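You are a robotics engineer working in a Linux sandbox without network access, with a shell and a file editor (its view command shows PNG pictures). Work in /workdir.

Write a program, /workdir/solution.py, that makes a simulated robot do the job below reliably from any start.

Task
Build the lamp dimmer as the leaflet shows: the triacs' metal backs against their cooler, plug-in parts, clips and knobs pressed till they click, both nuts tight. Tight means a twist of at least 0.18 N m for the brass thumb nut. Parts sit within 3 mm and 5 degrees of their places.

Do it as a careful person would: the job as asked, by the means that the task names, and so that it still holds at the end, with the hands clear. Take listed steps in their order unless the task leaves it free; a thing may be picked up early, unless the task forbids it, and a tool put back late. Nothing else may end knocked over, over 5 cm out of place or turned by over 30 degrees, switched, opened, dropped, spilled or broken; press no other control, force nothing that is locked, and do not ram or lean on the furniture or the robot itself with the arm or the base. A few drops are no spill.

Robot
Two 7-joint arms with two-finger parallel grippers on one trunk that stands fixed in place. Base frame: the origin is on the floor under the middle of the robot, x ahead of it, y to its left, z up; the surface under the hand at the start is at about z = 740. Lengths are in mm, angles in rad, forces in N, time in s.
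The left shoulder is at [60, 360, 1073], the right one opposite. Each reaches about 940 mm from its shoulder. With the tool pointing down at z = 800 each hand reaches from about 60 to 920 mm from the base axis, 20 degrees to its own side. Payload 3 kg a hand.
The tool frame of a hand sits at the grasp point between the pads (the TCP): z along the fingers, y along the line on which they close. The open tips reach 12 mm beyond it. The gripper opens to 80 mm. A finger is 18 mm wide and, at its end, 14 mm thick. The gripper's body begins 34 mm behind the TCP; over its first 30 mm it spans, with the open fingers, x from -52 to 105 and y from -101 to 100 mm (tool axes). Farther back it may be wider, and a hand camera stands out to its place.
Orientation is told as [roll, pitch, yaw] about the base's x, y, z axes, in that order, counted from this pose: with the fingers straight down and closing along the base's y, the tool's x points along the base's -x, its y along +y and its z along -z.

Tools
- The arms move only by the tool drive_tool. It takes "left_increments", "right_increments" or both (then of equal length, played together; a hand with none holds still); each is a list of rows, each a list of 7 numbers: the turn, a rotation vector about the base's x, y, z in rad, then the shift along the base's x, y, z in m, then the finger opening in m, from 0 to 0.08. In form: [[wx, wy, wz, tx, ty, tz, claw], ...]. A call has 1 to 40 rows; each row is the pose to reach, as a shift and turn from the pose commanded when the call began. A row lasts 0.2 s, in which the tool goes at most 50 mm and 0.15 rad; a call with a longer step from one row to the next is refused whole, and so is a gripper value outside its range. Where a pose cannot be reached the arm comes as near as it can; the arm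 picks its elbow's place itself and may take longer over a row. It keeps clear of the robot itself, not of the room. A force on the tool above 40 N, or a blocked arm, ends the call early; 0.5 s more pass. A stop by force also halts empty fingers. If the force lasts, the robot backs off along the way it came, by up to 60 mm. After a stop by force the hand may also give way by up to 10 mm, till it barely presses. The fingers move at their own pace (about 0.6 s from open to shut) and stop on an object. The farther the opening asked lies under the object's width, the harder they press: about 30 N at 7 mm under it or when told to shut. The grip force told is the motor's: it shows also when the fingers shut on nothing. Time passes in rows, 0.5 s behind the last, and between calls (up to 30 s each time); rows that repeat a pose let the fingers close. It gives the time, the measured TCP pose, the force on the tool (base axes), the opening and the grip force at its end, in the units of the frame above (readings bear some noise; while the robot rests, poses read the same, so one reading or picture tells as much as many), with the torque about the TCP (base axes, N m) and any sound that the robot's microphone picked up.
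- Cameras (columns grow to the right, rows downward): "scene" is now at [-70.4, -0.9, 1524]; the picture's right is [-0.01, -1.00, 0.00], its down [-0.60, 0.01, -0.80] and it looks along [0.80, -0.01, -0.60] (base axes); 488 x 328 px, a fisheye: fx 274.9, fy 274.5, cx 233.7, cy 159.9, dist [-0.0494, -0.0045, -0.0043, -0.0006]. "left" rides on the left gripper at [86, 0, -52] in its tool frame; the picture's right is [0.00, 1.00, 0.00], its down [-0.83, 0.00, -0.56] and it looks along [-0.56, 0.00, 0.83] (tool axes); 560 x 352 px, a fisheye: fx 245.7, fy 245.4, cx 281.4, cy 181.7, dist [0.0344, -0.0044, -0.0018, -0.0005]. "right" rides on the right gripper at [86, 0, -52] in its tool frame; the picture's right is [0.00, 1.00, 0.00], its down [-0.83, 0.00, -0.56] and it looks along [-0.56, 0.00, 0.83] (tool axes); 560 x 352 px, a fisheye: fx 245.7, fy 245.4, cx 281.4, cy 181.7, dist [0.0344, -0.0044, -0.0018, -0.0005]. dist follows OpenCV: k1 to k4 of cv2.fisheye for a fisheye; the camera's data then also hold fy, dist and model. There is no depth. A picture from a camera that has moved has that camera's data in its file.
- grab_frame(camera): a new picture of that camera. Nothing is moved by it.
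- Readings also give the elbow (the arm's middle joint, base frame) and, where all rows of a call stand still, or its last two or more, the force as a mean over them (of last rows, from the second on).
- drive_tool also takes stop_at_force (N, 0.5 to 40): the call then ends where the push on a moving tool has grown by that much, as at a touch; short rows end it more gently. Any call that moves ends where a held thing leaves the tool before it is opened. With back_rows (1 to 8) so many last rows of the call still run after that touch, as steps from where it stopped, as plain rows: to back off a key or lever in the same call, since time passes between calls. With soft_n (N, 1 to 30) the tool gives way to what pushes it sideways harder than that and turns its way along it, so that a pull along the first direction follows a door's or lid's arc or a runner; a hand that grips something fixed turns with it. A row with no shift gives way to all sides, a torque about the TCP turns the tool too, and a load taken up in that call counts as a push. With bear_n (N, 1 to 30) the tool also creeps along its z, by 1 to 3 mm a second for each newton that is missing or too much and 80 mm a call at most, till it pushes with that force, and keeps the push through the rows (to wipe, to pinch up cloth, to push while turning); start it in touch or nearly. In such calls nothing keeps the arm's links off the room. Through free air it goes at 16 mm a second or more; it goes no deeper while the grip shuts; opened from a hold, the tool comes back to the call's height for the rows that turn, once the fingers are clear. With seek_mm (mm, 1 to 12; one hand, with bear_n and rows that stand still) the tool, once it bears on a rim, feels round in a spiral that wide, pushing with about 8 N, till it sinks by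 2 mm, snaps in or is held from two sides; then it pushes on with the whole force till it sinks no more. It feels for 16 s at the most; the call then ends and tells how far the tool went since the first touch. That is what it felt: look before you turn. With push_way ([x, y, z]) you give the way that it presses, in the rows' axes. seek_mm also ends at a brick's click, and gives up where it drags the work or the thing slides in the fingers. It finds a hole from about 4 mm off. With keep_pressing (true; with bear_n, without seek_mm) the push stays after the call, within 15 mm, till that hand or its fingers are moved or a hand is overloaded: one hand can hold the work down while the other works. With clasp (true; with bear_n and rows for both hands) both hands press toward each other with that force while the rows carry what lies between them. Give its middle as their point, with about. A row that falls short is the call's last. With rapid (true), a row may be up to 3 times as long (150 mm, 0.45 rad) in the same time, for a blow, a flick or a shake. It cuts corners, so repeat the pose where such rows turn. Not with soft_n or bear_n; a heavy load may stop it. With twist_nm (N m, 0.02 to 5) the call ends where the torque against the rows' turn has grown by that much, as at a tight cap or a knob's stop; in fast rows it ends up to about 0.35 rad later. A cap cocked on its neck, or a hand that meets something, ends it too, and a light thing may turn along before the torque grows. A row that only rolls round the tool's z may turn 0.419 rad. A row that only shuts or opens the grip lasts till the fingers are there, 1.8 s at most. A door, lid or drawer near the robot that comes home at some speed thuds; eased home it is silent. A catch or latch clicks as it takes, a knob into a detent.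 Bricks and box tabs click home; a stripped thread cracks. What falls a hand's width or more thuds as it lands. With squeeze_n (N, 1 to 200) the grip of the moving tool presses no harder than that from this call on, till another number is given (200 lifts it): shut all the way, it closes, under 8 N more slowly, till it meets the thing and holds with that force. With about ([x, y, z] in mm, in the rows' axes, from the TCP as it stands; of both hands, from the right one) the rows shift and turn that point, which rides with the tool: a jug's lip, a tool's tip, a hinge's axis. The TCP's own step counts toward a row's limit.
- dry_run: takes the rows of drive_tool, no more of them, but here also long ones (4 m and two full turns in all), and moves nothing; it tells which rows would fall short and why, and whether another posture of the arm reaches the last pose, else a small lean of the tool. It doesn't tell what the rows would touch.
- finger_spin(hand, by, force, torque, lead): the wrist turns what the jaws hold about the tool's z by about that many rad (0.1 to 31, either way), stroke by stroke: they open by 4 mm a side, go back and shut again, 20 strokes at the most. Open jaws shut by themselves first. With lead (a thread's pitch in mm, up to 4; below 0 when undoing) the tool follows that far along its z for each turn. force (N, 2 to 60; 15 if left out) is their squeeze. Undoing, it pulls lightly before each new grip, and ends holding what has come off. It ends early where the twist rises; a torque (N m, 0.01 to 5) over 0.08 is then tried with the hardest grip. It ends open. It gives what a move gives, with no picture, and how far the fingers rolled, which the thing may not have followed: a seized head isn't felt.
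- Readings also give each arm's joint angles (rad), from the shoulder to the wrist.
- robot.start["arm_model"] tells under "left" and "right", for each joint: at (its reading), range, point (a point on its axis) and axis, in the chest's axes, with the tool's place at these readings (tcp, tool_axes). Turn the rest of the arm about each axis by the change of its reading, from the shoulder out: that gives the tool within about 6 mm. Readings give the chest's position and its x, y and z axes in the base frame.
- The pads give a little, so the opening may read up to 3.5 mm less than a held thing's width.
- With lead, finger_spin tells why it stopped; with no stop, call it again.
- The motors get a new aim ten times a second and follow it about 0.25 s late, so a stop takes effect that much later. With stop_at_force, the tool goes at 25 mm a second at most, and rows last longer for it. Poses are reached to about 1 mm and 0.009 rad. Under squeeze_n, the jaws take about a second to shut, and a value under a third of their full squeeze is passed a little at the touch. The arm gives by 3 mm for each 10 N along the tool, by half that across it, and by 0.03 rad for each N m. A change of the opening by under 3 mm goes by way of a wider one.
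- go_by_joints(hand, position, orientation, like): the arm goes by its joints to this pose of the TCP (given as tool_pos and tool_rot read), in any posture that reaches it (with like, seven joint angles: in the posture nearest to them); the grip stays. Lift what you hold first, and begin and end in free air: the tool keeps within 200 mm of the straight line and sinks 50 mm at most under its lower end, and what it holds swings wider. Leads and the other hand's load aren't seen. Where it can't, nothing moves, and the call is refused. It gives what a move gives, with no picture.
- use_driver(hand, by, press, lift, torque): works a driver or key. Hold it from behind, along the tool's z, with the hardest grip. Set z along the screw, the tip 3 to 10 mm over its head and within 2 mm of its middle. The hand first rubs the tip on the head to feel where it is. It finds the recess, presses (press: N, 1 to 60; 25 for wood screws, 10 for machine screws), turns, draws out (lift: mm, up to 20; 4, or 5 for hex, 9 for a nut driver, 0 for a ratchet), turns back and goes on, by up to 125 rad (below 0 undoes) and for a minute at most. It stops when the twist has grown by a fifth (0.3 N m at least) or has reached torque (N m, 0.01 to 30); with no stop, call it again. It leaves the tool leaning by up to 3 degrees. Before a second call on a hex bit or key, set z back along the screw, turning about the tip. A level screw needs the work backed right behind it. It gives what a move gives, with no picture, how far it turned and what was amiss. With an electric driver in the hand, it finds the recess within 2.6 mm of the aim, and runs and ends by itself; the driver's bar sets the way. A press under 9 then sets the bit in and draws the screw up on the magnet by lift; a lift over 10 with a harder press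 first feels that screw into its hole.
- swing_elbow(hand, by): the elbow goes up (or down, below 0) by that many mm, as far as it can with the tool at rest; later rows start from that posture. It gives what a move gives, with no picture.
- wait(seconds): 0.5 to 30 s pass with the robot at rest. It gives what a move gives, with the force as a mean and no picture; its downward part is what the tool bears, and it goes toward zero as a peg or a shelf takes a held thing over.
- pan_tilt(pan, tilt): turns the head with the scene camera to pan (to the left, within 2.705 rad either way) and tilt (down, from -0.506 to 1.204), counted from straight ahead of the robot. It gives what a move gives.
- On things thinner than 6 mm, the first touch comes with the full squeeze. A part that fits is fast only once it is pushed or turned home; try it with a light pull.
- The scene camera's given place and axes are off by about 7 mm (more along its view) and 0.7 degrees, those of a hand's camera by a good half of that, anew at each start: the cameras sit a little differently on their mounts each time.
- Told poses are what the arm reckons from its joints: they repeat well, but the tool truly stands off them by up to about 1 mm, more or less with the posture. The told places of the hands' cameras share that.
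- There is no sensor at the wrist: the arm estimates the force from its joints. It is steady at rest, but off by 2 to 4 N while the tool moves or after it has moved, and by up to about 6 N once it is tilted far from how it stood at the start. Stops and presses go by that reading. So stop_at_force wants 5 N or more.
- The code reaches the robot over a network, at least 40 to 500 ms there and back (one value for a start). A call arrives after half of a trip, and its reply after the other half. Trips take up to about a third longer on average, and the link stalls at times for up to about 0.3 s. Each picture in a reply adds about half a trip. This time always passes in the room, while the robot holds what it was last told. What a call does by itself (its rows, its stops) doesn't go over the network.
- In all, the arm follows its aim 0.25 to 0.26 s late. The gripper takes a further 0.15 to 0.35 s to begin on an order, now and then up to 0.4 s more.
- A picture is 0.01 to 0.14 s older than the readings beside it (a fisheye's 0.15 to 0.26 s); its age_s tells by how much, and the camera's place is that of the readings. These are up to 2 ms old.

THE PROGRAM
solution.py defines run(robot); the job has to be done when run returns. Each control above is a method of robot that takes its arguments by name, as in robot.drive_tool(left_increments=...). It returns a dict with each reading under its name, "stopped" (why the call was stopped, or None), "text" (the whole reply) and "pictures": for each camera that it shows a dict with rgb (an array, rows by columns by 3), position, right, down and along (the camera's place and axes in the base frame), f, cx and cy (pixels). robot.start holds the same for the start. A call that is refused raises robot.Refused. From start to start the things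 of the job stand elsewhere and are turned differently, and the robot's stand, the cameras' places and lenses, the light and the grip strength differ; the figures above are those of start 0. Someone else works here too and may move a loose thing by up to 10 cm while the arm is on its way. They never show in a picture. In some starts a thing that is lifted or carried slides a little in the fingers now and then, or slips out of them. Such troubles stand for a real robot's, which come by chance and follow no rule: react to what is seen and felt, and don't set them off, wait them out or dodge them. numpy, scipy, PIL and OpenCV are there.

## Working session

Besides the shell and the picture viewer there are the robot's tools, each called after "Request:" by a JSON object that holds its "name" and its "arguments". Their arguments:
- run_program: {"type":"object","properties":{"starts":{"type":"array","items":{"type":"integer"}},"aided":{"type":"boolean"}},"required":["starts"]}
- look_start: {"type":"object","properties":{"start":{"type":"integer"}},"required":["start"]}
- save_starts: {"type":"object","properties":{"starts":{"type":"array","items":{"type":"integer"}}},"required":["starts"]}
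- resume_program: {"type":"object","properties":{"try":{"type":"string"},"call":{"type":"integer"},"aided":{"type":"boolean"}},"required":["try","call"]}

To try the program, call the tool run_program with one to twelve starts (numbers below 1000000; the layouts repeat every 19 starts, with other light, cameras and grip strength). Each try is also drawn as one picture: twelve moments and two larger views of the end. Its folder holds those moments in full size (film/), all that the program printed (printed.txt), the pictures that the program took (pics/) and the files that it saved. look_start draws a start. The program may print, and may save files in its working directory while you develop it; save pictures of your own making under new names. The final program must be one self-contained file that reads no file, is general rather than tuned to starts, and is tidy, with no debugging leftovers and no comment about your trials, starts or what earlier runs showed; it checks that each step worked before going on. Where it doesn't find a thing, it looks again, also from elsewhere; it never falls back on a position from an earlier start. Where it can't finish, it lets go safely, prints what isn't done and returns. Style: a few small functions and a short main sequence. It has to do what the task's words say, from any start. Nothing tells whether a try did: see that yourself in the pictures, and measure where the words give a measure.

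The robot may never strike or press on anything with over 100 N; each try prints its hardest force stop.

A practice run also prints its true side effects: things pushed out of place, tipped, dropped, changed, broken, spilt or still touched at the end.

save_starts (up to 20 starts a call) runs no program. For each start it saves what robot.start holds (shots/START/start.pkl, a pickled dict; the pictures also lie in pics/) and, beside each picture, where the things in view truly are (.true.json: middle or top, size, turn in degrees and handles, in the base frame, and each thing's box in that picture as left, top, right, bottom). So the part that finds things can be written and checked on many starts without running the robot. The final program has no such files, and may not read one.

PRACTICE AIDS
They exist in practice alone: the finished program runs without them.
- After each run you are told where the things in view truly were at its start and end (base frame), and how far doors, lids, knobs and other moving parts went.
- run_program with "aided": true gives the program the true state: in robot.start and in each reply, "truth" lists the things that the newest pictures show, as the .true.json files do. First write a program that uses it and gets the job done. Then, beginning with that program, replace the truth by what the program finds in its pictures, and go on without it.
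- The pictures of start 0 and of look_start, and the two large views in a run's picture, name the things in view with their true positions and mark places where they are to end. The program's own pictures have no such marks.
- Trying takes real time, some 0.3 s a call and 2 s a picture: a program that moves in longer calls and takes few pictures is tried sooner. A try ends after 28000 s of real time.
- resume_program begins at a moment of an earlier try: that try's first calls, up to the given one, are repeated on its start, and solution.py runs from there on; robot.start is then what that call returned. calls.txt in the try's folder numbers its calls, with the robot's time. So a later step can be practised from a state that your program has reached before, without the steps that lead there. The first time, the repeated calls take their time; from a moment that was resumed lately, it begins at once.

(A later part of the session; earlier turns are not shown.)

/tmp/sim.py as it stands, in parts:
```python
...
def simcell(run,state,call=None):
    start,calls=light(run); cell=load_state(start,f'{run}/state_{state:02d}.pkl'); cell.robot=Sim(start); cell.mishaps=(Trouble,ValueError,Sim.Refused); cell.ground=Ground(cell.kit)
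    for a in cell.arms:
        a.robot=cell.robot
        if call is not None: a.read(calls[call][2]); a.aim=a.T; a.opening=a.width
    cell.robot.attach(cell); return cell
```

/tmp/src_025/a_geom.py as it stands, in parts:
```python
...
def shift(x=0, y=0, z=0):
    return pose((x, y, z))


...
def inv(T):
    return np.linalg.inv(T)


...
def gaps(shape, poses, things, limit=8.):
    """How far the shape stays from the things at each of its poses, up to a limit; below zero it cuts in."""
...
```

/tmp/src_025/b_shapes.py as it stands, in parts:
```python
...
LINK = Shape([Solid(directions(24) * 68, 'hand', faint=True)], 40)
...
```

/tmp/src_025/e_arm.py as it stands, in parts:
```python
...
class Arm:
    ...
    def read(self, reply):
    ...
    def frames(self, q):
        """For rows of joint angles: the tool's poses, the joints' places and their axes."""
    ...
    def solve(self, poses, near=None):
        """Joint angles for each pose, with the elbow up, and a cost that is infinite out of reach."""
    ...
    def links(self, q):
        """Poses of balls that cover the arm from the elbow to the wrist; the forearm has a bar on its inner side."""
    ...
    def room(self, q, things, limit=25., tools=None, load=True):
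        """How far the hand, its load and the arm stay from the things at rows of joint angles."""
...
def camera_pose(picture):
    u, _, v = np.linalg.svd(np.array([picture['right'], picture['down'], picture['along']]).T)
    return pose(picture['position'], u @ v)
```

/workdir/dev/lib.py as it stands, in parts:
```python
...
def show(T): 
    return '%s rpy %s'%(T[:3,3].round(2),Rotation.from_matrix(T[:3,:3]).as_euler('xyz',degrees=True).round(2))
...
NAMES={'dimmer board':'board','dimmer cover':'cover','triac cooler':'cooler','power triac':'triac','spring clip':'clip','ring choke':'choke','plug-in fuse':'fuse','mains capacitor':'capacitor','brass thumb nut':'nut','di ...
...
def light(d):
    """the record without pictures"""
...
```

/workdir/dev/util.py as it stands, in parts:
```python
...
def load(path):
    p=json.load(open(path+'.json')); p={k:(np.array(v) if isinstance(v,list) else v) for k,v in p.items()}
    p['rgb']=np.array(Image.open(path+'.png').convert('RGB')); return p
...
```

```bash
cd /workdir && export OMP_NUM_THREADS=1 OPENBLAS_NUM_THREADS=1 && awk '/CLIP \[/,/CHOKE \[/' runs/028_start106/log.txt | cut -c1-190 | head -70; cat > /tmp/r106.py <<'E'
exec(open('/workdir/dev/sim.py').read())
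run='runs/028_start106'
print(sorted(os.path.basename(f) for f in glob.glob(run+'/state*')))
cell=simcell(run,8); L,R=cell.arms
print([p.kind.name for p in cell.built], show(cell.kit))
c=json.load(open('runs/026_start106/pics/521_right.json')); T=camera_pose(c)@inv(R.told_mount)@shift(z=25); print(show(T), T[:3,:3])
for seed in [None]:
    q,cost=R.solve(T[None]); print(q,cost,R.frames(q)[1][0])
    print('room',R.room(q,cell.fixed[:3],200), [gaps(LINK,R.links(q),[t],300).min() for t in cell.fixed[:3]])
q0=q[0]
start,calls=light(run)
for k in range(462,486):
    n,kw,r=calls[k]
    if n=='go_by_joints' and not isinstance(r,str): print(k,kw['hand'],np.round(kw['position']),np.round(kw['like'],2),r[kw['hand']+'_elbow'])
E
python3 /tmp/r106.py
```

```text
[200] CLIP [ t=313 ]
[205]    30 study clip 2.7/0.58 [891] true [-0.9, -0.5, -0.8] tilt 0/1
[205]   plan 2.4+2.6 right w5/14 tilt 1 [ 0. -0. 30.] place tilt 0 [ 0. -0. 30.]
[208]    31 grasp clip 3.3/0.61 moved 0.6 mm 1.2 deg true [-1.5, -0.5, -0.9] tilt 0/2
[210]    32 grasp clip 2.7/0.54 moved 0.5 mm 0.2 deg true [-1.4, -0.4, -1.0] tilt 0/1
[215]   grasp w 5.3 of 5 F [-1. -1.  0.] g 25
[219]    33 in_hand clip 2.1/0.26 moved 0.3 mm 2.0 deg true [-0.4, 1.1, -0.5] tilt 2/2
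[219]    34 in_hand clip 1.5/0.35 moved 0.6 mm 5.2 deg true [0.0, 1.8, -0.7] tilt 2/5
[224]    35 in_hand clip 1.3/0.44 moved 1.5 mm 0.4 deg true [0.4, -0.4, 0.3] tilt 2/1
[224]    36 in_hand clip 1.5/0.44 moved 1.8 mm 0.7 deg true [0.4, -0.3, 0.6] tilt 2/1
[228]    37 in_hand clip 1.7/0.47 moved 1.1 mm 1.8 deg true [-0.0, 0.4, 0.2] tilt 1/2
[232]     push 7 N went 16.9 of 20.3 off [ 0.4 -0.2  1.4] F [ 3. -0.  2.] w 5.3 stop 
[233]     push 15 N went 1.1 of 5.4 off [ 1.1 -0.2  0.3] F [ 0. -2. 10.] w 5.3  snap
[237]    38 put_in clip 2.6/0.49 moved 0.6 mm 1.6 deg true [0.5, 0.3, 0.2] tilt 0/1
[237]   misfit [ 0.4 -0.1  0.4] 1.3 0.4440920392919452
[237] CLIP [ t=367 ]
[243]    39 study clip 2.7/0.55 [866] true [-0.4, 0.2, -0.2] tilt 0/2
[243]   plan 2.5+2.8 right w5/14 tilt 2 [ 0. -0. 30.] place tilt 0 [ 0. -0. 30.]
[246]    40 grasp clip 2.6/0.49 moved 0.3 mm 2.2 deg true [-0.7, 0.1, -0.1] tilt 0/1
[248]    41 grasp clip 3.2/0.57 moved 0.6 mm 3.9 deg true [-0.7, 0.0, 0.2] tilt 0/2
[253]   grasp w 5.3 of 5 F [ 3. -2. -1.] g 25
[257]    42 in_hand clip 3.3/0.44 moved 0.4 mm 3.2 deg true [0.1, 0.4, -0.0] tilt 1/3
[262]    43 in_hand clip 1.8/0.44 moved 0.3 mm 0.8 deg true [0.2, 0.4, 0.7] tilt 2/0
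[267]    44 in_hand clip 1.9/0.41 moved 0.7 mm 1.5 deg true [-0.6, 1.2, -0.1] tilt 1/2
[270]     push 7 N went 17.0 of 20.1 off [0.7 0.1 1.1] F [ 1. -0.  2.] w 5.3 stop snap
[271]     HEARD pop
[271]     push 15 N went 0.3 of 5.1 off [0.9 0.5 0.8] F [-2. -2. 11.] w 5.3  pop
[275]    45 put_in clip 2.7/0.53 moved 0.5 mm 0.6 deg true [-0.4, 0.1, -0.2] tilt 0/0
[275]   misfit [0.3 0.4 0.8] 0.3 0.7517555119145527
[275]   -- press_home
[280]     push 15 N went 10.5 of 16.0  F [-2. -1. 10.] w 0.0  snap
[281]   -- press_home
[285]     push 15 N went 10.3 of 16.0  F [ 0. -1. 11.] w 0.0  
[286]     HEARD pop
[286]     push 24 N went -0.1 of 12.0  F [0. 0. 3.] w 0.0 stop pop
[287] CHOKE [ t=445 ]
['state_00.pkl', 'state_01.pkl', 'state_02.pkl', 'state_03.pkl', 'state_04.pkl', 'state_05.pkl', 'state_06.pkl', 'state_07.pkl', 'state_08.pkl', 'state_09.pkl', 'state_10.pkl', 'state_11.pkl', 'state_12.pkl', 'state_13.pkl', 'state_14.pkl', 'state_15.pkl']
['board', 'triac', 'triac', 'cooler', 'clip', 'clip', 'choke', 'choke'] [555.09  14.9  747.52] rpy [  0.     0.   -90.02]
[ 524.83 -188.53  892.05] rpy [-103.68  -51.4     9.32] [[ 0.62  0.79  0.03]
 [ 0.1  -0.11  0.99]
 [ 0.78 -0.61 -0.15]]
[[-0.07  0.42  0.02  2.33  1.49  1.44  1.05]] [0.59] [[  60.14 -360.08 1073.  ]
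 [  60.14 -360.08 1073.  ]
 [ 189.73 -368.57 1361.1 ]
 [ 264.82 -371.96 1327.28]
 [ 486.48 -380.31 1003.11]
 [ 486.48 -380.31 1003.11]
 [ 522.42 -287.4   906.86]]
room [44.91] [np.float64(185.6610107421875), np.float64(198.4218079993683), np.float64(95.56049966716671)]
463 left [502. 472. 899.] [-0.25  0.01 -0.01  2.6   0.71  0.46 -1.66] [143.1, 383.0, 1388.0]
464 left [528. 214. 893.] [-0.02  0.37  0.02  2.19  1.    1.31 -1.96] [251.9, 362.0, 1338.0]
465 right [550. 134. 930.] [ 0.56  0.59  0.05  1.76  1.32  1.01 -0.03] [266.8, -229.9, 1289.9]
479 left [ 430.  350. 1030.] [ 0.02 -0.5   0.    2.68  0.    0.96  0.02] [-19.9, 361.0, 1390.0]
480 right [530. 185. 967.] [0.65 0.55 0.05 1.74 1.4  0.95 0.01] [248.0, -216.0, 1297.9]
481 right [512.  15. 918.] [ 0.66  0.31  0.03  2.07 -0.01  0.76 -0.87] [197.0, -250.2, 1349.0]
482 right [512.  15. 848.] [ 0.66  0.45  0.03  2.08 -0.02  0.61 -0.86] [224.8, -229.1, 1323.0]
```

```bash
cd /workdir && export OMP_NUM_THREADS=1 OPENBLAS_NUM_THREADS=1 && cat > /tmp/pop.py <<'E'
exec(open('/workdir/dev/lib.py').read())
start,calls=light('runs/028_start106')
for k in list(range(228,237))+list(range(266,288)):
    n,kw,r=calls[k]
    if isinstance(r,str) or n=='grab_frame': continue
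    s='left' if 'left_increments' in kw or kw.get('hand')=='left' else 'right'
    tr=[(t['name'][:8],t['centre'],t.get('tilt')) for t in r.get('truth') or [] if t['name'] in('spring clip','triac cooler','power triac')]
    print(k,n[:5],s,r[s+'_tool_pos'],np.round(np.degrees(r[s+'_tool_rot'])),r[s+'_ft_force'],r[s+'_width'],kw.get('stop_at_force'),r.get('heard'),(r['stopped'] or '')[:80],tr)
print(calls[270][2]['text'][-400:])
print(calls[285][2]['text'][-400:])
for d in sorted(glob.glob('runs/0*_start*')):
    if not os.path.exists(d+'/light.pkl') and not os.path.exists(d+'/record.bin'): continue
    try: start,calls=light(d)
    except Exception as e: continue
    H=[(k,r['heard']) for k,(n,kw,r) in enumerate(calls) if not isinstance(r,str) and r.get('heard')]
    if any('pop' in h for _,h in H): print(d,H)
E
python3 /tmp/pop.py
```

```text
228 drive right [584.2, -8.9, 839.8] [ 0. -1. 90.] [0.1, -1.6, -0.3] 5.3 None None  [('triac co', [597.0, 14.0, 784.0], 0), ('power tr', [581.0, -6.0, 790.0], 7), ('power tr', [582.0, 37.0, 789.0], 0), ('spring c', [584.0, -8.0, 822.0], 1), ('spring c', [463.0, -227.0, 761.0], 0)]
229 drive right [583.2, -6.6, 840.8] [ 0. -1. 90.] [0.0, -0.9, 0.0] 5.3 None None  [('triac co', [597.0, 14.0, 784.0], 0), ('power tr', [581.0, -6.0, 790.0], 7), ('power tr', [582.0, 37.0, 789.0], 0), ('spring c', [583.0, -6.0, 823.0], 1), ('spring c', [463.0, -227.0, 761.0], 0)]
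230 drive right [583.2, -7.7, 840.9] [-1. -1. 90.] [0.8, -1.2, -0.2] 5.3 None None  [('triac co', [597.0, 14.0, 784.0], 0), ('power tr', [581.0, -6.0, 790.0], 7), ('power tr', [582.0, 37.0, 789.0], 0), ('spring c', [583.0, -7.0, 823.0], 1), ('spring c', [463.0, -227.0, 761.0], 0)]
231 drive right [583.5, -7.8, 824.0] [-1. -1. 90.] [3.0, -0.4, 1.9] 5.3 7 None stopped in row 8 (right hand): the force on the tool changed by as much as was a [('triac co', [597.0, 14.0, 784.0], 0), ('power tr', [582.0, -6.0, 790.0], 7), ('power tr', [582.0, 37.0, 789.0], 0), ('spring c', [583.0, -7.0, 806.0], 1), ('spring c', [463.0, -227.0, 761.0], 0)]
232 drive right [584.2, -7.9, 822.9] [-1. -1. 90.] [0.2, -1.7, 10.5] 5.3 15 snap  [('triac co', [597.0, 14.0, 784.0], 0), ('power tr', [582.0, -6.0, 789.0], 5), ('power tr', [582.0, 37.0, 789.0], 0), ('spring c', [584.0, -7.0, 805.0], 1), ('spring c', [463.0, -227.0, 761.0], 0)]
233 drive right [584.0, -7.9, 823.0] [-1. -1. 90.] [1.7, 0.6, 1.3] 14.3 None None  [('triac co', [597.0, 14.0, 784.0], 0), ('power tr', [582.0, -6.0, 789.0], 5), ('power tr', [582.0, 37.0, 789.0], 0), ('spring c', [584.0, -7.0, 805.0], 0), ('spring c', [463.0, -227.0, 761.0], 0)]
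234 drive right [582.8, -8.2, 878.2] [-1. -1. 90.] [2.6, 0.1, 3.0] 14.3 None None  [('triac co', [597.0, 14.0, 784.0], 0), ('power tr', [582.0, -6.0, 789.0], 5), ('power tr', [582.0, 37.0, 789.0], 0), ('spring c', [584.0, -7.0, 805.0], 0), ('spring c', [463.0, -227.0, 761.0], 0)]
267 drive right [582.6, 37.1, 840.9] [ 0. -1. 90.] [0.7, -0.3, 0.4] 5.3 None None  [('triac co', [597.0, 14.0, 784.0], 0), ('power tr', [582.0, -6.0, 789.0], 5), ('power tr', [582.0, 37.0, 789.0], 0), ('spring c', [584.0, -7.0, 805.0], 0), ('spring c', [582.0, 37.0, 823.0], 1)]
268 drive right [583.1, 36.6, 840.5] [-0. -1. 90.] [1.0, -0.8, 0.5] 5.3 None None  [('triac co', [597.0, 14.0, 784.0], 0), ('power tr', [582.0, -6.0, 789.0], 5), ('power tr', [582.0, 37.0, 789.0], 0), ('spring c', [584.0, -7.0, 805.0], 0), ('spring c', [583.0, 36.0, 822.0], 1)]
269 drive right [583.5, 36.8, 823.5] [-0. -0. 90.] [0.9, -0.5, 2.1] 5.3 7 snap stopped in row 8 (right hand): the force on the tool changed by as much as was a [('triac co', [597.0, 15.0, 785.0], 0), ('power tr', [582.0, -6.0, 789.0], 4), ('power tr', [582.0, 37.0, 789.0], 0), ('spring c', [584.0, -7.0, 805.0], 0), ('spring c', [583.0, 37.0, 805.0], 1)]
270 drive right [583.7, 37.1, 823.2] [-0. -0. 90.] [-2.2, -2.4, 10.8] 5.3 15 pop  [('triac co', [597.0, 15.0, 784.0], 0), ('power tr', [582.0, -6.0, 789.0], 4), ('power tr', [582.0, 37.0, 789.0], 0), ('spring c', [584.0, -7.0, 805.0], 2), ('spring c', [584.0, 37.0, 805.0], 1)]
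271 drive right [583.6, 37.0, 823.3] [-0. -0. 90.] [0.2, 1.2, 0.0] 14.3 None None  [('triac co', [597.0, 15.0, 784.0], 0), ('power tr', [582.0, -6.0, 789.0], 4), ('power tr', [582.0, 37.0, 789.0], 0), ('spring c', [584.0, -7.0, 805.0], 1), ('spring c', [583.0, 37.0, 805.0], 0)]
272 drive right [583.2, 36.4, 878.3] [-0. -0. 90.] [0.6, 0.1, -1.0] 14.3 None None  [('triac co', [597.0, 15.0, 784.0], 0), ('power tr', [582.0, -6.0, 789.0], 4), ('power tr', [582.0, 37.0, 789.0], 0), ('spring c', [584.0, -7.0, 805.0], 1), ('spring c', [583.0, 37.0, 805.0], 0)]
275 go_by left [430.2, 350.2, 1029.8] [-0.  0.  0.] [1.3, -1.0, 1.5] 80.0 None None  [('triac co', [597.0, 15.0, 784.0], 0), ('power tr', [582.0, -6.0, 789.0], 4), ('power tr', [582.0, 37.0, 789.0], 0), ('spring c', [584.0, -7.0, 805.0], 1), ('spring c', [583.0, 37.0, 805.0], 0)]
276 drive right [583.1, 36.5, 878.0] [-0. -0. 90.] [-1.1, -0.3, 0.3] 0.0 None None  [('triac co', [597.0, 15.0, 784.0], 0), ('power tr', [582.0, -6.0, 789.0], 4), ('power tr', [582.0, 37.0, 789.0], 0), ('spring c', [584.0, -7.0, 805.0], 1), ('spring c', [583.0, 37.0, 805.0], 0)]
277 go_by right [582.9, -6.9, 878.7] [ 0.  0. 90.] [0.7, -0.3, 0.6] 0.0 None None  [('triac co', [597.0, 15.0, 784.0], 0), ('power tr', [582.0, -6.0, 789.0], 4), ('power tr', [582.0, 37.0, 789.0], 0), ('spring c', [584.0, -7.0, 805.0], 1), ('spring c', [583.0, 37.0, 805.0], 0)]
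278 drive right [583.1, -6.8, 841.0] [ 0.  0. 90.] [0.2, -0.1, 0.9] 0.0 10 None  [('triac co', [597.0, 15.0, 784.0], 0), ('power tr', [582.0, -6.0, 789.0], 4), ('power tr', [582.0, 37.0, 789.0], 0), ('spring c', [584.0, -7.0, 805.0], 1), ('spring c', [583.0, 37.0, 805.0], 0)]
279 drive right [583.4, -6.7, 830.5] [-0.  0. 90.] [-2.1, -0.8, 10.2] 0.0 15 snap  [('triac co', [597.0, 15.0, 784.0], 0), ('power tr', [582.0, -6.0, 789.0], 5), ('power tr', [582.0, 37.0, 789.0], 0), ('spring c', [584.0, -7.0, 805.0], 0), ('spring c', [584.0, 37.0, 805.0], 0)]
280 drive right [582.7, -7.5, 874.7] [ 0.  0. 90.] [0.2, -0.8, 0.5] 0.0 None None  [('triac co', [597.0, 15.0, 784.0], 0), ('power tr', [582.0, -6.0, 789.0], 4), ('power tr', [582.0, 37.0, 789.0], 0), ('spring c', [584.0, -7.0, 805.0], 0), ('spring c', [584.0, 37.0, 805.0], 0)]
281 drive right [582.9, -7.3, 874.9] [ 0.  0. 90.] [-0.3, -0.4, 0.0] 0.0 None None  [('triac co', [597.0, 15.0, 784.0], 0), ('power tr', [582.0, -6.0, 789.0], 4), ('power tr', [582.0, 37.0, 789.0], 0), ('spring c', [584.0, -7.0, 805.0], 0), ('spring c', [584.0, 37.0, 805.0], 0)]
282 go_by right [583.3, 36.7, 878.1] [ 0.  0. 90.] [2.7, 1.6, -0.4] 0.0 None None  [('triac co', [597.0, 15.0, 784.0], 0), ('power tr', [582.0, -6.0, 789.0], 4), ('power tr', [582.0, 37.0, 789.0], 0), ('spring c', [584.0, -7.0, 805.0], 0), ('spring c', [584.0, 37.0, 805.0], 0)]
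283 drive right [583.1, 37.0, 840.8] [ 0.  0. 90.] [0.6, 0.6, 0.4] 0.0 10 None  [('triac co', [597.0, 15.0, 784.0], 0), ('power tr', [582.0, -6.0, 789.0], 4), ('power tr', [582.0, 37.0, 789.0], 0), ('spring c', [584.0, -7.0, 805.0], 0), ('spring c', [584.0, 37.0, 805.0], 0)]
284 drive right [583.8, 36.9, 830.5] [-0.  0. 90.] [0.0, -0.9, 10.9] 0.0 15 None  [('triac co', [597.0, 15.0, 784.0], 0), ('power tr', [582.0, -6.0, 789.0], 4), ('power tr', [582.0, 37.0, 789.0], 0), ('spring c', [584.0, -7.0, 805.0], 0), ('spring c', [584.0, 37.0, 805.0], 0)]
285 drive right [584.9, 37.1, 830.6] [-0.  0. 90.] [0.0, 0.0, 2.9] 0.0 24 pop stopped in row 6 (right hand): the force on the tool changed by as much as was a [('triac co', [598.0, 15.0, 784.0], 0), ('power tr', [582.0, -6.0, 789.0], 4), ('power tr', [582.0, 37.0, 789.0], 0), ('spring c', [584.0, -7.0, 805.0], 1), ('spring c', [584.0, 37.0, 805.0], 0)]
286 drive right [584.2, 37.0, 879.1] [-0.  0. 90.] [0.6, -0.1, -2.4] 0.0 None None  [('triac co', [598.0, 15.0, 784.0], 0), ('power tr', [582.0, -6.0, 789.0], 4), ('power tr', [582.0, 37.0, 789.0], 0), ('spring c', [584.0, -7.0, 805.0], 1), ('spring c', [584.0, 37.0, 805.0], 0)]
287 go_by right [430.0, -350.2, 1029.8] [0. 0. 0.] [1.5, 0.9, -0.3] 0.0 None None  [('triac co', [598.0, 15.0, 784.0], 0), ('power tr', [582.0, -6.0, 789.0], 4), ('power tr', [582.0, 37.0, 789.0], 0), ('spring c', [584.0, -7.0, 805.0], 1), ('spring c', [584.0, 37.0, 805.0], 0)]
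st_torque: [-0.11, 0.09, -0.04]
right_width: 5.3
right_grip_force: 25.2
right_joint angles: [0.6, 0.661, 0.052, 1.789, -0.049, 0.684, -0.888]
right_elbow: [270.8, -210.1, 1272.1]
right joints allow a turn about the tool's z of: [3.316, -3.142]
chest position: [-0.3, -0.2, 1073.0]
chest axes: [[1.0, 0.0, 0.0003], [0.0, 1.0, 0.0001], [-0.0003, -0.0001, 1.0]]
head pan, tilt: [-0.04, 0.909]
heard: pop
[269.1, -209.9, 1275.1]
right joints allow a turn about the tool's z of: [3.491, -3.142]
chest position: [-0.1, -0.1, 1073.0]
chest axes: [[1.0, 0.0, 0.0001], [0.0, 1.0, 0.0], [-0.0001, 0.0, 1.0]]
head pan, tilt: [-0.04, 0.909]
heard: pop
stopped in row 6 (right hand): the force on the tool changed by as much as was asked; the commanded pose now lies on the row's line, as far along as the tool got
runs/014_start4 [(108, 'snap'), (147, 'snap'), (250, 'snap'), (297, 'snap, pop'), (374, 'snap'), (431, 'snap'), (496, 'snap'), (559, 'snap'), (600, 'snap')]
runs/021_start38 [(105, 'snap'), (226, 'snap'), (321, 'snap'), (362, 'snap'), (363, 'pop'), (376, 'snap'), (715, 'snap'), (927, 'snap'), (1062, 'snap')]
runs/023_start41 [(114, 'snap'), (153, 'snap'), (230, 'snap'), (267, 'snap'), (330, 'snap'), (394, 'snap'), (481, 'snap'), (546, 'snap'), (727, 'pop')]
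runs/023_start52 [(114, 'snap'), (163, 'snap'), (245, 'snap'), (289, 'snap'), (290, 'pop'), (303, 'snap'), (377, 'snap'), (462, 'snap'), (523, 'snap'), (613, 'snap'), (701, 'snap'), (915, 'snap'), (954, 'snap')]
runs/025_start63 [(113, 'snap'), (154, 'snap'), (250, 'snap'), (289, 'snap, pop'), (299, 'snap'), (462, 'snap'), (544, 'snap'), (627, 'snap'), (689, 'snap'), (744, 'snap'), (941, 'snap'), (979, 'snap')]
runs/028_start106 [(114, 'snap'), (154, 'snap'), (232, 'snap'), (269, 'snap'), (270, 'pop'), (279, 'snap'), (285, 'pop'), (368, 'snap'), (425, 'snap'), (497, 'snap'), (557, 'snap'), (635, 'snap'), (824, 'snap'), (869, 'snap')]
```

```bash
cd /workdir && export OMP_NUM_THREADS=1 OPENBLAS_NUM_THREADS=1 && cat > /tmp/tilt.py <<'E'
exec(open('/workdir/dev/lib.py').read())
for d in sorted(glob.glob('runs/02[1-8]_start*')):
    if not os.path.exists(d+'/light.pkl') and not os.path.exists(d+'/record.bin'): continue
    start,calls=light(d)
    last={}; hist={}
    board=None
    for k,(n,kw,r) in enumerate(calls):
        if isinstance(r,str): continue
        for t in r.get('truth') or []:
            if t['name']=='dimmer board': board=np.array(t['centre'])
    for k,(n,kw,r) in enumerate(calls):
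        if isinstance(r,str): continue
        for t in r.get('truth') or []:
            o=np.array(t['centre'])-board
            if t['name'] in NAMES and abs(o[0])<50 and abs(o[1])<92 and -25<o[2]<(36 if 'knob' in t['name'] or 'nut' in t['name'] else 2 if NAMES[t['name']] in('clip','cover','board') else -12):
                key=NAMES[t['name']][:4]+('+' if o[1]>10 else '-' if o[1]<-10 else '')
                last[key]=t['tilt']
                h=hist.setdefault(key,[])
                if not h or h[-1][1]!=t['tilt']: h.append((k,t['tilt']))
    print(d[5:],{k:v for k,v in last.items() if v>=2}, {k:h for k,h in hist.items() if k[:4]=='tria' and max(v for _,v in h)>=3})
print([t for t in calls[280][2]['truth'] if 'triac' in t['name']])
E
python3 /tmp/tilt.py; sed -n 1,60p runs/028_start106/log.txt | cut -c1-170 | awk '/TRIAC \[/,/CLIP \[/'
```

```text
021_start29 {} {'tria-': [(159, 3), (161, 2), (697, 1), (774, 2), (775, 1), (897, 2), (898, 1)]}
021_start36 {'tria-': 2} {'tria-': [(228, 3), (230, 2)]}
021_start38 {'tria-': 4, 'cool': 8, 'fuse': 4} {'tria-': [(105, 4), (322, 3), (377, 2), (595, 4), (616, 5), (617, 4)]}
021_start40 {} {}
022_start38 {} {}
023_start41 {'boar': 4, 'cool+': 4, 'tria-': 5, 'tria+': 4, 'clip-': 4, 'chok+': 4, 'chok-': 4, 'capa+': 4, 'tria': 5, 'clip': 4} {'tria-': [(727, 5)], 'tria+': [(727, 5), (806, 4)], 'tria': [(820, 5)]}
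023_start42 {} {}
023_start43 {'tria-': 3} {'tria-': [(111, 5), (246, 4), (286, 3)]}
023_start47 {} {}
023_start49 {'tria+': 3} {'tria+': [(195, 4), (197, 3)]}
023_start50 {} {}
023_start52 {'tria-': 3, 'tria+': 3} {'tria-': [(112, 7), (114, 6), (115, 5), (164, 4), (303, 3), (313, 4), (315, 3)], 'tria+': [(163, 5), (165, 4), (291, 3)]}
023_start56 {} {}
024_start60 {'capa+': 2} {'tria-': [(111, 3), (113, 2), (188, 0)]}
024_start61 {'tria-': 2} {'tria-': [(105, 3), (133, 2)]}
024_start62 {'capa-': 2} {'tria-': [(106, 8), (108, 7), (150, 6), (284, 4), (286, 0), (553, 1), (554, 0)], 'tria+': [(149, 1), (151, 0), (290, 2), (291, 3), (292, 1), (326, 0), (553, 1), (554, 0)]}
024_start65 {'capa+': 2} {'tria+': [(194, 7), (198, 6), (206, 2), (207, 0), (570, 1), (571, 0)]}
024_start67 {'tria-': 2} {'tria-': [(104, 3), (276, 2)]}
024_start68 {} {'tria-': [(117, 3), (118, 2), (317, 1), (623, 0)]}
024_start74 {'tria+': 2} {'tria+': [(163, 3), (165, 2)]}
024_start75 {'tria': 170, 'capa-': 3} {'tria': [(112, 180), (269, 170)], 'tria-': [(197, 2), (199, 1), (397, 6), (398, 0)], 'tria+': [(387, 1), (388, 0), (402, 2), (403, 7), (404, 1), (419, 0)]}
025_start57 {} {}
025_start59 {} {'tria-': [(114, 18), (116, 17), (117, 16), (135, 1), (162, 0), (555, 1), (556, 0)], 'tria+': [(175, 12), (178, 8), (298, 7), (336, 6), (337, 5), (486, 4), (757, 3), (775, 2), (851, 1)]}
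025_start63 {'tria-': 4} {'tria-': [(113, 8), (115, 6), (155, 5), (250, 6), (251, 5), (252, 4)]}
025_start64 {'capa+': 2} {'tria-': [(128, 4), (129, 3), (191, 2), (463, 1), (788, 0), (862, 1), (863, 0)]}
025_start72 {'tria-': 2, 'capa-': 2} {'tria-': [(108, 8), (110, 6), (187, 5), (225, 3), (427, 2)]}
025_start73 {'tria+': 4, 'fuse': 2} {'tria-': [(108, 3), (158, 2), (534, 1)], 'tria+': [(158, 8), (160, 6), (344, 5), (346, 4)]}
025_start77 {'capa-': 2} {'tria-': [(109, 2), (147, 1), (212, 4), (213, 3), (216, 0)], 'tria+': [(153, 1), (212, 3), (216, 0)]}
025_start89 {} {}
028_start106 {'tria-': 4} {'tria-': [(114, 10), (116, 8), (135, 7), (232, 5), (269, 4), (279, 5), (280, 4)]}
[{'name': 'triac cooler', 'centre': [597.0, 15.0, 784.0], 'size': [92.0, 24.0, 43.0], 'yaw': -90.0, 'tilt': 0, 'foot_top_z': [763.0, 806.0]}, {'name': 'power triac', 'centre': [582.0, -6.0, 789.0], 'size': [16.0, 5.0, 33.0], 'yaw': -89.0, 'tilt': 4, 'foot_top_z': [772.0, 806.0]}, {'name': 'power triac', 'centre': [582.0, 37.0, 789.0], 'size': [16.0, 5.0, 33.0], 'yaw': -90.0, 'tilt': 0, 'foot_top_z': [772.0, 805.0]}]
[70] TRIAC [ t=115 ]
[79]    8 study triac 3.9/0.76 [769] true [0.3, -0.7, -0.2] tilt 0/2
[79]   plan 1.6+1.8 left w5/14 tilt 9 [-1.  0. 18.] place tilt 10 [-1.  0. 18.]
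[83]    9 grasp triac 4.3/0.73 moved 1.7 mm 2.4 deg true [-0.1, 0.9, -0.6] tilt 0/1
[85]    10 grasp triac 4.1/0.68 moved 0.7 mm 0.4 deg true [0.1, 0.0, -0.6] tilt 0/1
[90]   grasp w 4.4 of 5 F [ 1. -0.  1.] g 25
[94]    11 in_hand triac 2.5/0.59 moved 0.4 mm 6.5 deg true [-0.8, 1.6, -0.3] tilt 1/7
[99]    12 in_hand triac 1.4/0.52 moved 1.4 mm 1.0 deg true [-0.1, -0.4, -0.4] tilt 8/1
[104]    13 in_hand triac 1.8/0.52 moved 1.7 mm 2.0 deg true [0.2, -0.1, 1.4] tilt 8/2
[109]    14 in_hand triac 1.7/0.52 moved 0.2 mm 0.3 deg true [-0.0, -0.1, 1.9] tilt 10/0
[113]     push 7 N went 6.8 of 18.4 off [ 0.7 -0.1  9.6] F [ 0. -1.  4.] w 4.1 stop 
[114]     push 15 N went 0.1 of 13.6 off [ 1.  -0.   9.5] F [1. 0. 4.] w 4.1 stop 
[115]     bear {'bear_n': 12, 'seek_mm': 3, 'push_way': [0, 0, -1], 'rest': 4} off [-0.1  1.6  0.1] [ 1. -1.  2.] ['heard: snap', 'stopped in row 5 (left hand): it sank a
[116]     push 12 N went 0.0 of 2.1 off [-0.1  1.5  0.1] F [-0. -1.  6.] w 4.1  
[120]    15 put_in triac 2.1/0.68 moved 0.9 mm 1.1 deg true [-0.3, -0.6, 1.3] tilt 8/1
[120]   misfit [-0.   1.9  0.8] 1.0 0.8170538261025513
[120] TRIAC [ t=189 ]
[126]    16 study triac 3.1/0.76 [759] true [0.4, 0.1, -0.5] tilt 0/2
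[126]   plan 1.8+1.7 right w5/14 tilt 10 [ 1.  0. 18.] place tilt 10 [ 1.  0. 18.]
[129]    17 grasp triac 2.6/0.73 moved 0.7 mm 3.9 deg true [0.7, -0.2, -0.9] tilt 0/1
[131]    18 grasp triac 3.1/0.75 moved 0.6 mm 1.2 deg true [0.1, -0.3, -0.5] tilt 0/0
[136]   grasp w 4.4 of 5 F [3. 0. 2.] g 25
[140]    19 in_hand triac 3.6/0.72 moved 0.9 mm 1.2 deg true [-0.4, -1.1, -0.2] tilt 0/1
[145]    20 in_hand triac 2.5/0.56 moved 0.9 mm 0.9 deg true [-0.7, -0.2, 0.1] tilt 0/1
[150]    21 in_hand triac 2.3/0.52 moved 1.2 mm 1.5 deg true [-0.7, -0.7, 1.0] tilt 1/2
[154]     push 7 N went 12.3 of 18.9 off [-0.4  0.6  4.6] F [ 0. -2.  0.] w 4.1 stop 
[155]     push 15 N went 5.0 of 8.6 off [ 0.4  1.  -0.4] F [-2. -1.  6.] w 4.1  snap
[159]    22 put_in triac 3.6/0.79 moved 0.6 mm 1.3 deg true [0.4, -0.1, 1.1] tilt 0/1
[159]   misfit [ 0.2  0.6 -0.1] 1.3 -0.07323203193152494
[159] COOLER [ t=244 ]
[166]    23 study coole 2.8/0.53 [6241] true [0.0, 0.2, -0.2] tilt 89/90
[166]   plan 5.1+4.8 left w13/22 tilt 50 [-40.  10.  32.] place tilt 40 [-40.  10.  32.]
[171]    24 grasp coole 3.1/0.63 moved 0.4 mm 0.3 deg true [-0.1, -0.2, -0.2] tilt 89/90
[173]    25 grasp coole 3.2/0.61 moved 0.3 mm 0.6 deg true [-0.0, -0.1, -0.5] tilt 89/89
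[178]   grasp w 12.4 of 13 F [-1. -0.  1.] g 25
[182]    26 in_hand coole 0.5/0.60 moved 0.8 mm 0.4 deg true [-0.9, -0.3, -0.3] tilt 0/0
[187]    27 in_hand coole 0.8/0.56 moved 1.0 mm 0.2 deg true [-0.2, 0.0, 0.5] tilt 0/0
[192]    28 in_hand coole 0.9/0.57 moved 0.3 mm 0.3 deg true [-0.0, 0.1, 0.5] tilt 0/1
[196]     push 7 N went 25.9 of 28.8 off [ 0.3 -0.9  0.9] F [ 2. -2.  2.] w 12.4 stop 
[196]   misfit [ 0.3 -0.9  0.9] 0.1 0.9055719183096471
[200]    29 put_in coole 1.7/0.54 moved 0.7 mm 0.9 deg true [0.1, -0.0, 0.5] tilt 0/1
[200]   misfit [ 0.4 -0.6  0.3] 0.9 0.288441695579877
[200] CLIP [ t=313 ]
```

```bash
cd /workdir && sed -n 40,104p src/b_shapes.py; cat src/d_kinds.py
```

```text
                                         drum(85 * s, 0, 6, 76.6, 87.7, 'metal'),
                                         box(0, 61 * s, 100, 2, 12, 16, 'grey', faint=True))]
    + [solid for s in BOTH for t in BOTH for solid in (box(109.5 * s, 64.7 * t, 6, 25.6, 0, 7, 'grey'),
                                                       box(99.7 * s, 74.5 * t, 25.6, 6, 0, 7, 'grey'))]
    + [drum(x, y, 7.7, 12, 20, 'grey') for x, y in ((-70, -48), (70, -48), (-70, 48), (70, 48), (0, -27), (0, 8))], 3)
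HOLDERS = [Shape([solid], 3) for solid in (
    [box(x, -115, 26, 15.2, 0, 13.5, 'pink') for x in (160, 205)]
    + [box(x, -51.5, 14, 22, 0, 10, 'pink') for x in (263, 347)]
    + [box(x, -112, 16, 33.4, 0, 10.5, 'pink') for x in (-160, -210)]
    + [box(x, -115, 38, 15.4, 0, 10.5, 'pink') for x in (-270, -330)]
    + [box(-300, -58, 30.8, 15.8, 0, 10.5, 'pink')]
    + [box(x, -55, 15.4, 7.3, 0, 15.5, 'grey') for x in (160, 205)]
    + [drum(x, -115, 5, 0, 9, 'grey', faint=True) for x in (265, 325)]
    + [drum(x, -52, 4.5, 0, 6.5, 'grey', faint=True) for x in (-160, -220)]
    + [box(x, 70, 8, 100, 0, 10, 'grey') for x in (192, 328)])]
TABLE = Shape([box(0, 180, 1200, 760, -60, -8, 'table', faint=True)], 500)
WALL = Shape([box(792, 0, 400, 3000, -200, 1200, 'unknown', faint=True)], 500)
LEAFLET = Shape([Solid([(x, y, z) for x in (-210, 210) for y, z in ((0, 0), (101.6, 279), (200, 0))], 'unknown')], 8)

# The parts' frames lie as the kit's does once they are built in; z is 0 where they rest.
BOARD = Shape(
    [box(0, 0, 189.8, 119.8, -1.6, 0, 'green'), box(0, -43, 24.2, 10.3, 0, 9.1, 'white')]
    + [solid for s in BOTH for solid in (
        box(21 * s, -11, 31.8, 10.3, 0, 9.1, 'white'), box(58 * s, -4, 12.3, 27.2, 0, 9.1, 'white'),
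        box(22 * s, 26, 21.2, 9.2, 0, 14, 'white'), box(76 * s, 46, 21.6, 13.6, 0, 14.5, 'green'),
        drum(40 * s, -43, 17.8, 0, 17.5, 'metal'), drum(40 * s, -43, 6, 17.5, 73, 'metal'),
        drum(84.8 * s, 0, 13.8, 0, .1, 'brass'), drum(42 * s, 43.6, 8.5, 0, .1, 'brass'))], 3)
# Points over the face of the thin plate keep the fingers from being planned through it.
BOARD.wire = np.vstack([BOARD.wire, [(x, y, -.8) for x in range(-88, 89, 8) for y in range(-56, 57, 8)]])
TRIAC = Shape([box(0, 0, 15.6, 4.6, 0, 20.9, 'slate'), box(0, 2.3, 13.3, .2, .3, 20.6, 'metal')]
              + [box(x, 0, 1.2, .8, -12, 0, 'pin') for x in (-5.4, 0, 5.4)])
COOLER = Shape(
    [box(0, -10.5, 91.5, 2.7, 14.6, 35, 'black')]
    + [box(x * s, 1.5, 1.5, 21, 14.6, 31, 'black') for x in (3, 9, 34) for s in BOTH]
    + [solid for s in BOTH for solid in (box(41.9 * s, 1.5, 7.7, 21, 0, 31, 'black'),
                                         drum(42 * s, 2, 3.6, -7.5, 0, 'pin'))], 2)
CLIP = Shape([box(0, 0, 13.5, 5.3, 15.3, 25, 'blue'), box(0, 0, 14, 11.7, 13.8, 15.3, 'blue')]
             + [Solid([(x, y * s, z) for x in (-7, 7) for y, z in ((4.4, 14.3), (5.9, 14.3), (5.5, 0), (7, 0))], 'blue')
                for s in BOTH])
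CHOKE = Shape([box(0, 0, 14.9, 27.7, 0, 3.2, 'black')]
              + [drum(0, 0, d, -x, x, colour).moved(shift(z=16.1) @ turn('y', 90))
                 for d, x, colour in ((24, 5, 'coil'), (10.7, 5.1, 'unknown'))]
              + [box(0, 9 * s, 1.6, 1.6, -7.8, 0, 'pin') for s in BOTH])
CAPACITOR = Shape([box(0, 0, 25.8, 9.7, 0, 18.6, 'yellow')]
                  + [box(11.25 * s, 0, 1.6, 1.6, -7.8, 0, 'pin') for s in BOTH])
FUSE = Shape([box(0, 0, 23.4, 9.6, 0, 17.6, 'red')] + [box(7.5 * s, 0, 1.6, 1.6, -7.8, 0, 'pin') for s in BOTH])
COVER = Shape([box(0, 0, 205, 135, 0, 67.8, 'glass'), box(0, 5, 67, 11.7, 83, 92.7, 'black')]
              + [solid for s in BOTH for solid in (box(30 * s, 5, 7, 11.7, 68, 83, 'black'),
                                                   box(40 * s, -22, 30, 8.2, 67.7, 67.9, 'white'))], 3)
COVER_WALLS = Shape([box(0, 0, 205, 135, 0, 66, 'unknown')], 500)  # what spoils a view through the cover
NUT = Shape([drum(0, 0, 25.6, 5.5, 15, 'brass'), drum(0, 0, 14, 0, 5.5, 'brass'), drum(0, 0, 6.7, -.1, 15.1, 'dark')])
KNOB = Shape([drum(0, 0, 22.4, 0, 16.5, 'black'), drum(0, 0, 17.2, 16.5, 16.9, 'white')])

# The hand in its tool frame; a finger's frame lies on the face of its pad.
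TIP = [(x * s, z) for s in BOTH for x, z in ((8.8, -5.2), (8.8, 9.1), (5.7, 12.1))]
FINGER = [Solid([(x, y, z) for x, z in TIP for y in (0, 9.2)], 'pad'),
          Solid([(x, y, z) for x, z in TIP for y in (9.2, 14)], 'hand', faint=True),
          Solid([(9.5 * s, y, z) for s in BOTH for y, z in ((6, -5.2), (15, -5.2), (16, -22), (26, -22))],
                'hand', faint=True),
          box(0, 18, 21, 17, -34, -22, 'hand', faint=True)]
PALM = [Solid([(x * s, 101 * t, z) for s in BOTH for t in BOTH for x, z in ((18, -34), (21, -60), (31, -112))],
              'hand', faint=True),
        box(-38, 0, 28, 32, -83, -43, 'hand', faint=True), box(87.5, 0, 35, 28, -85, -48, 'hand', faint=True),
        box(50, 0, 60, 28, -105, -78, 'hand', faint=True), box(0, 0, 150, 150, -168, -112, 'hand', faint=True),
        box(0, 0, 100, 100, -290, -168, 'hand', faint=True)]


# ---------------------------------------------------------------- the kinds of parts

class Kind:
    """A kind of part.

    It is looked for by a colour, at some heights over the mat, leaning by up to tilt; folds turns about z
    leave it the same. Its seats lie in the board's frame; entry is how far over a seat it first touches."""

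    def __init__(self, name, shape, colour, heights, tilt, folds, seats, entry, clicks=False):
        self.name, self.shape, self.colour, self.heights = name, shape, COLOUR[colour], heights
        self.folds, self.entry, self.clicks, self.large = folds, entry, clicks, shape.radius > 60
        self.fastened = clicks or shape is NUT
        self.seats = [shift(seats[0] * side, *seats[1:]) for side in (BOTH if seats[0] else (1,))]
        self.same = np.array([turn('z', 360 * k / folds) for k in range(folds)])
        marks = np.vstack([s.corners for s in shape.solids if s.colour == colour][:1 if colour == 'green' else None])
        self.mark = (marks.min(0) + marks.max(0)) / 2
        self.reach = np.sqrt(np.sort(np.ptp(marks, axis=0))[1:].prod()) / 3.5
        step = 8 if self.large else 20
        ups = np.vstack([[0, 0, 1], directions(41000 // step ** 2)])
        ups = np.array([frame(up) for up in ups[ups[:, 2] >= np.cos(np.radians(tilt))]])
        spins = [turn('z', angle) for angle in range(0, 360 // folds, step)]
        self.turns = (ups[:, None] @ spins).reshape(-1, 4, 4) @ shift(*-self.mark)


# In the order of the leaflet.
KINDS = {kind.name: kind for kind in (
    Kind('board', BOARD, 'green', (8, 45), 50, 1, (0, 0, 0), 68),
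    Kind('triac', TRIAC, 'slate', (-2, 26), 180, 1, (22, 26, 14), 12, clicks=True),
    Kind('cooler', COOLER, 'black', (8, 26), 180, 1, (0, 41.3, 0), 21),
    Kind('clip', CLIP, 'blue', (-2, 8), 180, 2, (22, 27.7, 22.4), 13, clicks=True),
    Kind('choke', CHOKE, 'coil', (-2, 8, 17), 180, 2, (58, -4, 9.9), 8, clicks=True),
    Kind('fuse', FUSE, 'red', (-2, 8, 17), 180, 2, (0, -43, 9.4), 8, clicks=True),
    Kind('capacitor', CAPACITOR, 'yellow', (-2, 8, 17), 180, 2, (21, -11, 9.8), 8, clicks=True),
    Kind('cover', COVER, 'black', (86, 130, 175), 30, 1, (0, 0, -9.8), 83),
    Kind('nut', NUT, 'brass', (-2, 8), 180, 18, (85, 0, 57.4), 9),
    Kind('knob', KNOB, 'black', (-2, 8), 180, 18, (40, -43, 60.2), 13, clicks=True))}


class Part(Thing):
    """A part of the dimmer, with how well the pictures agreed with its pose."""

    def __init__(self, kind, T):
        super().__init__(kind.shape, T)
        self.kind, self.presses, self.score, self.colour_fit, self.edge_fit = kind, 0, 0, 0, 0

    @property
    def mark(self):
        return apply(self.T, self.kind.mark[None])[0]

    @property
    def fit(self):
        return self.edge_fit + self.colour_fit / 8

    @property
    def is_there(self):
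        return self.edge_fit > .22 and self.colour_fit > .4 and self.fit > .5


class Ground:
    """The heights of the fixed things, to tell how well a pose rests on them."""

    def __init__(self, kit):
        grid = lattice(np.arange(-600., 600, 2), np.arange(-300., 500, 2), 200.).reshape(-1, 3) + [1, 1, 0]
        things = [Thing(shape, np.eye(4)) for shape in (KIT, *HOLDERS)]
        depth = cast(things, grid, np.tile([0., 0, -1], (len(grid), 1)))[0]
        height = np.maximum(200 - depth, -8).reshape(600, 400)
        self.low, self.high = cv2.erode(height, np.ones((4, 4))), cv2.dilate(height, np.ones((5, 5)))
        self.kit, self.back = kit, inv(kit)

    def prior(self, shape):
        """A cost for poses that sink into the ground, hang over it or stand on their head; pins may stick in foam."""
        points = shape.wire[::len(shape.wire) // 120 + 1]

        def cost(poses):
            x, y, z = np.moveaxis(apply(self.back @ poses, points), -1, 0)
            cell = np.clip(x / 2 + 300, 0, 599).astype(int), np.clip(y / 2 + 150, 0, 399).astype(int)
            sunk = (np.minimum(self.low[cell], np.where(points[:, 2] < -1.7, 0, 99)) - z).max(1)
            hung = (z - self.high[cell]).min(1)
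            odd = np.clip(sunk - .7, 0, 20) * 3 + np.clip(hung - 1.2, 0, 4) * 1.5 + 4.5 * (poses[:, 2, 2] < -.8)
            return -min(shape.radius, 25) * odd
        return cost


CUBE = np.array([pose(axes=axes) for axes in Rotation.create_group('O').as_matrix()])


def settle(kind, poses, patches, views, things, prior, *leeway):
    """Lays the first few different poses exactly on the edges; returns them as parts, best first."""
    reaches = (14, 10, 7, 5, 3, 2, 2) if kind.large else (6, 4, 3, 2, 2) if kind.shape is COOLER else (3, 2, 2)
    parts = []
    for _ in range(3):
        if len(poses):
            T, evidence = measure(Thing(kind.shape, poses[0]), views, things, *leeway, reaches=reaches)
            poses = poses[apart(poses[:, None] @ kind.same, poses[0])[1].min(1) > 15]
            part, (gain, area) = Part(kind, T), fitness(kind.shape, patches, T[None])[:, 0]
            part.score = gain + prior(T[None])[0]
            part.colour_fit, part.edge_fit = gain / (area + 20), evidence.sum() / (len(evidence) + 10)
            parts.append(part)
    parts.sort(key=lambda part: -part.score * (part.edge_fit if kind.large else 1))
    return parts[:1] + [part for part in parts if apart(part.T @ kind.same, parts[0].T)[1].min() > 25]


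def track(part, views, things, mm=1., degrees=2., axes=np.eye(4)):
    """The part where the views show it: likely within the spreads of where it was, but maybe several times as far."""
    patches = [Patch(view, part.middle, part.shape.radius + 8 * np.max(mm) + 4, things) for view in views]
    centre, spread = pose(part.middle, axes[:3, :3]), spreads(mm, degrees)

    def prior(poses):
        change = inv(centre) @ poses @ inv(part.T) @ centre
        step = np.c_[change[:, :3, 3], Rotation.from_matrix(change[:, :3, :3]).as_rotvec()]
        return -1.5 * part.shape.radius * np.log1p((step / spread) ** 2 / 2).sum(1)

    same = settle(part.kind, part.T[None], patches, views, things, prior, mm, np.divide(degrees, 2), axes)[0]
    if part.kind.large:
        return same
    widest = np.max(mm), np.max(degrees)
    steps = RANDOM.normal(size=(800, 6)) * spread ** 2 / spreads(*widest) * np.linspace(0, 6, 800)[:, None]
    poses, _ = climb(part.shape, patches, centre @ nudge(steps) @ inv(centre) @ part.T, *widest, prior, 5, 14)
    moved = settle(part.kind, poses, patches, views, things, prior, mm, np.divide(degrees, 2), axes)[0]
    return moved if moved.score > same.score and moved.edge_fit > .8 * same.edge_fit else same


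def scan(kind, place, views, things, prior):
    """Rough poses, in any turn, of a part whose coloured body lies near a place; also their scores and the patches."""
    radius = norm(kind.shape.corners - kind.mark).max() + kind.reach + 6
    patches = [Patch(view, place, radius, things) for view in views]
    degrees, rounds = (5, 24) if kind.large else (12, 12)
    poses, scores = climb(kind.shape, patches, shift(*place) @ kind.turns, kind.reach * .6, degrees, prior, 8, rounds)
    return poses, scores, patches


def discover(guess, views, things, prior):
    """The likely poses of a part that lies near a guess, in any turn, as parts."""
    kind, large = guess.kind, guess.kind.large
    poses, _, patches = scan(kind, guess.mark, views, things, prior)
    flips = shift(*kind.mark) @ (np.array([turn('z', 0), turn('z', 180)]) if large else CUBE) @ shift(*-kind.mark)
    starts = [poses, poses[0] @ flips, guess.T @ flips, shift(*Part(kind, poses[0]).mark) @ kind.turns]
    poses, _ = climb(kind.shape, patches, np.vstack(starts), kind.reach * .3, 4 if large else 9, prior, 14, 20)
    return settle(kind, poses, patches, views, things, prior)


def warm_places(kinds, views, things, kit, levels):
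    """Places where the kinds' colours show in all views and nothing known explains them."""
    xs, ys = np.arange(-560., 560, 3), np.arange(-200., 290, 3)
    planes = {z: apply(kit, lattice(xs, ys, z)) for kind in kinds for z in kind.heights + levels}
    heat, weights = {(kind, z): 0 for kind in kinds for z in kind.heights + levels}, dict.fromkeys(planes, .05)
    for view in views:
        grid = np.stack(np.meshgrid(*(np.arange(0., size, 2) for size in view.rgb.shape[1::-1])), -1)
        _, depth, gain = gains(view, view.rays(grid), things)
        for z, points in planes.items():
            where, far = (view.project(points) / 2).astype(np.float32), norm(points - view.eye)
            in_sight = cv2.remap(depth.reshape(grid.shape[:2]), where, None, cv2.INTER_NEAREST) > far - 25
            weight = in_sight * (250 / far) ** 3
            weights[z] = weights[z] + weight
            for kind in (kind for kind in kinds if (kind, z) in heat):
                warmth = np.maximum(gain[:, kind.colour], -.5).reshape(grid.shape[:2])
                heat[kind, z] += weight * cv2.remap(warmth, where, None, cv2.INTER_LINEAR)
    sky = points.reshape(-1, 3) + [0, 0, 400 - z]
    roof = 400 - cast(things, sky, np.tile([0., 0, -1], (len(sky), 1)))[0].reshape(len(xs), len(ys))
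    for kind in kinds:
        for heights in [[z] for z in kind.heights] if kind.large else [kind.heights + levels]:
            maps = np.array([cv2.GaussianBlur(heat[kind, z] / weights[z], None, kind.reach / 4)
                             * (roof < z + 5) * (z in kind.heights or roof > 11) for z in heights])
            top, reach = maps.max(0), 2 * int(kind.reach / 2) + 3
            peaks = np.argwhere((top == cv2.dilate(top, np.ones((reach, reach)))) & (top > .1))
            for i, j in sorted(peaks, key=lambda peak: -top[tuple(peak)])[:2 * len(kind.seats) + 8]:
                yield kind, planes[heights[maps[:, i, j].argmax()]][i, j]


def best_views(views, place, things, count):
    """The nearest views in which nothing known hides a place."""
    def hidden(view):
        return cast(things + view.hands, view.eye, unit(place - view.eye)[None])[0][0] < norm(place - view.eye) - 15
    return sorted((view for view in views if view.shows(view.project(place), 15) and not hidden(view)),
                  key=lambda view: norm(place - view.eye))[:count]


def spot(wanted, views, things, ground, levels=(), ruled_out=()):
    """Finds parts of the wanted kinds, which are listed once for each part; on the kit also at more levels."""
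    guesses, found, wanted = [], [], list(wanted)
    for kind, place in warm_places(list(dict.fromkeys(wanted)), views, things, ground.kit, levels):
        near = best_views(views, place, things, 5)
        if near:
            poses, score, _ = scan(kind, place, near, things, ground.prior(kind.shape))
            guesses.append((score[0], Part(kind, poses[0]), near))
    doubtful = []

    def take(part):
        false = [other for other in ruled_out if other.kind is part.kind]
        if part.kind in wanted and not overlaps(part, found + things + false):
            wanted.remove(part.kind)
            found.append(part)

    for score, part, near in sorted(guesses, key=lambda guess: -guess[0]):
        on_table = abs(apply(ground.back, part.middle[None])[0, 0]) < 590 - .6 * part.shape.radius
        if part.kind in wanted and score > 100 and on_table and not overlaps(part, found):
            part = discover(part, near, things + found, ground.prior(part.shape))[0]
            if part.is_there and part.edge_fit > .38:
                take(part)
            elif part.is_there:
                doubtful.append(part)
    for part in sorted(doubtful, key=lambda part: -part.edge_fit):
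        take(part)
    return found


def overlaps(part, others):
    """Whether a pose is taken by another part, or is that of a picture on the leaflet."""
    parts = [other for other in others if isinstance(other, Part) and other.shape is not COVER]
    leaflet = [other for other in others if other.shape is LEAFLET]
    return (any(norm(part.middle - other.middle) < 10 for other in parts)
            or gaps(part.shape, part.T[None], parts)[0] < -3
            or gaps(part.shape, part.T[None], leaflet)[0] < (-12 if part.kind.large else 4))
```

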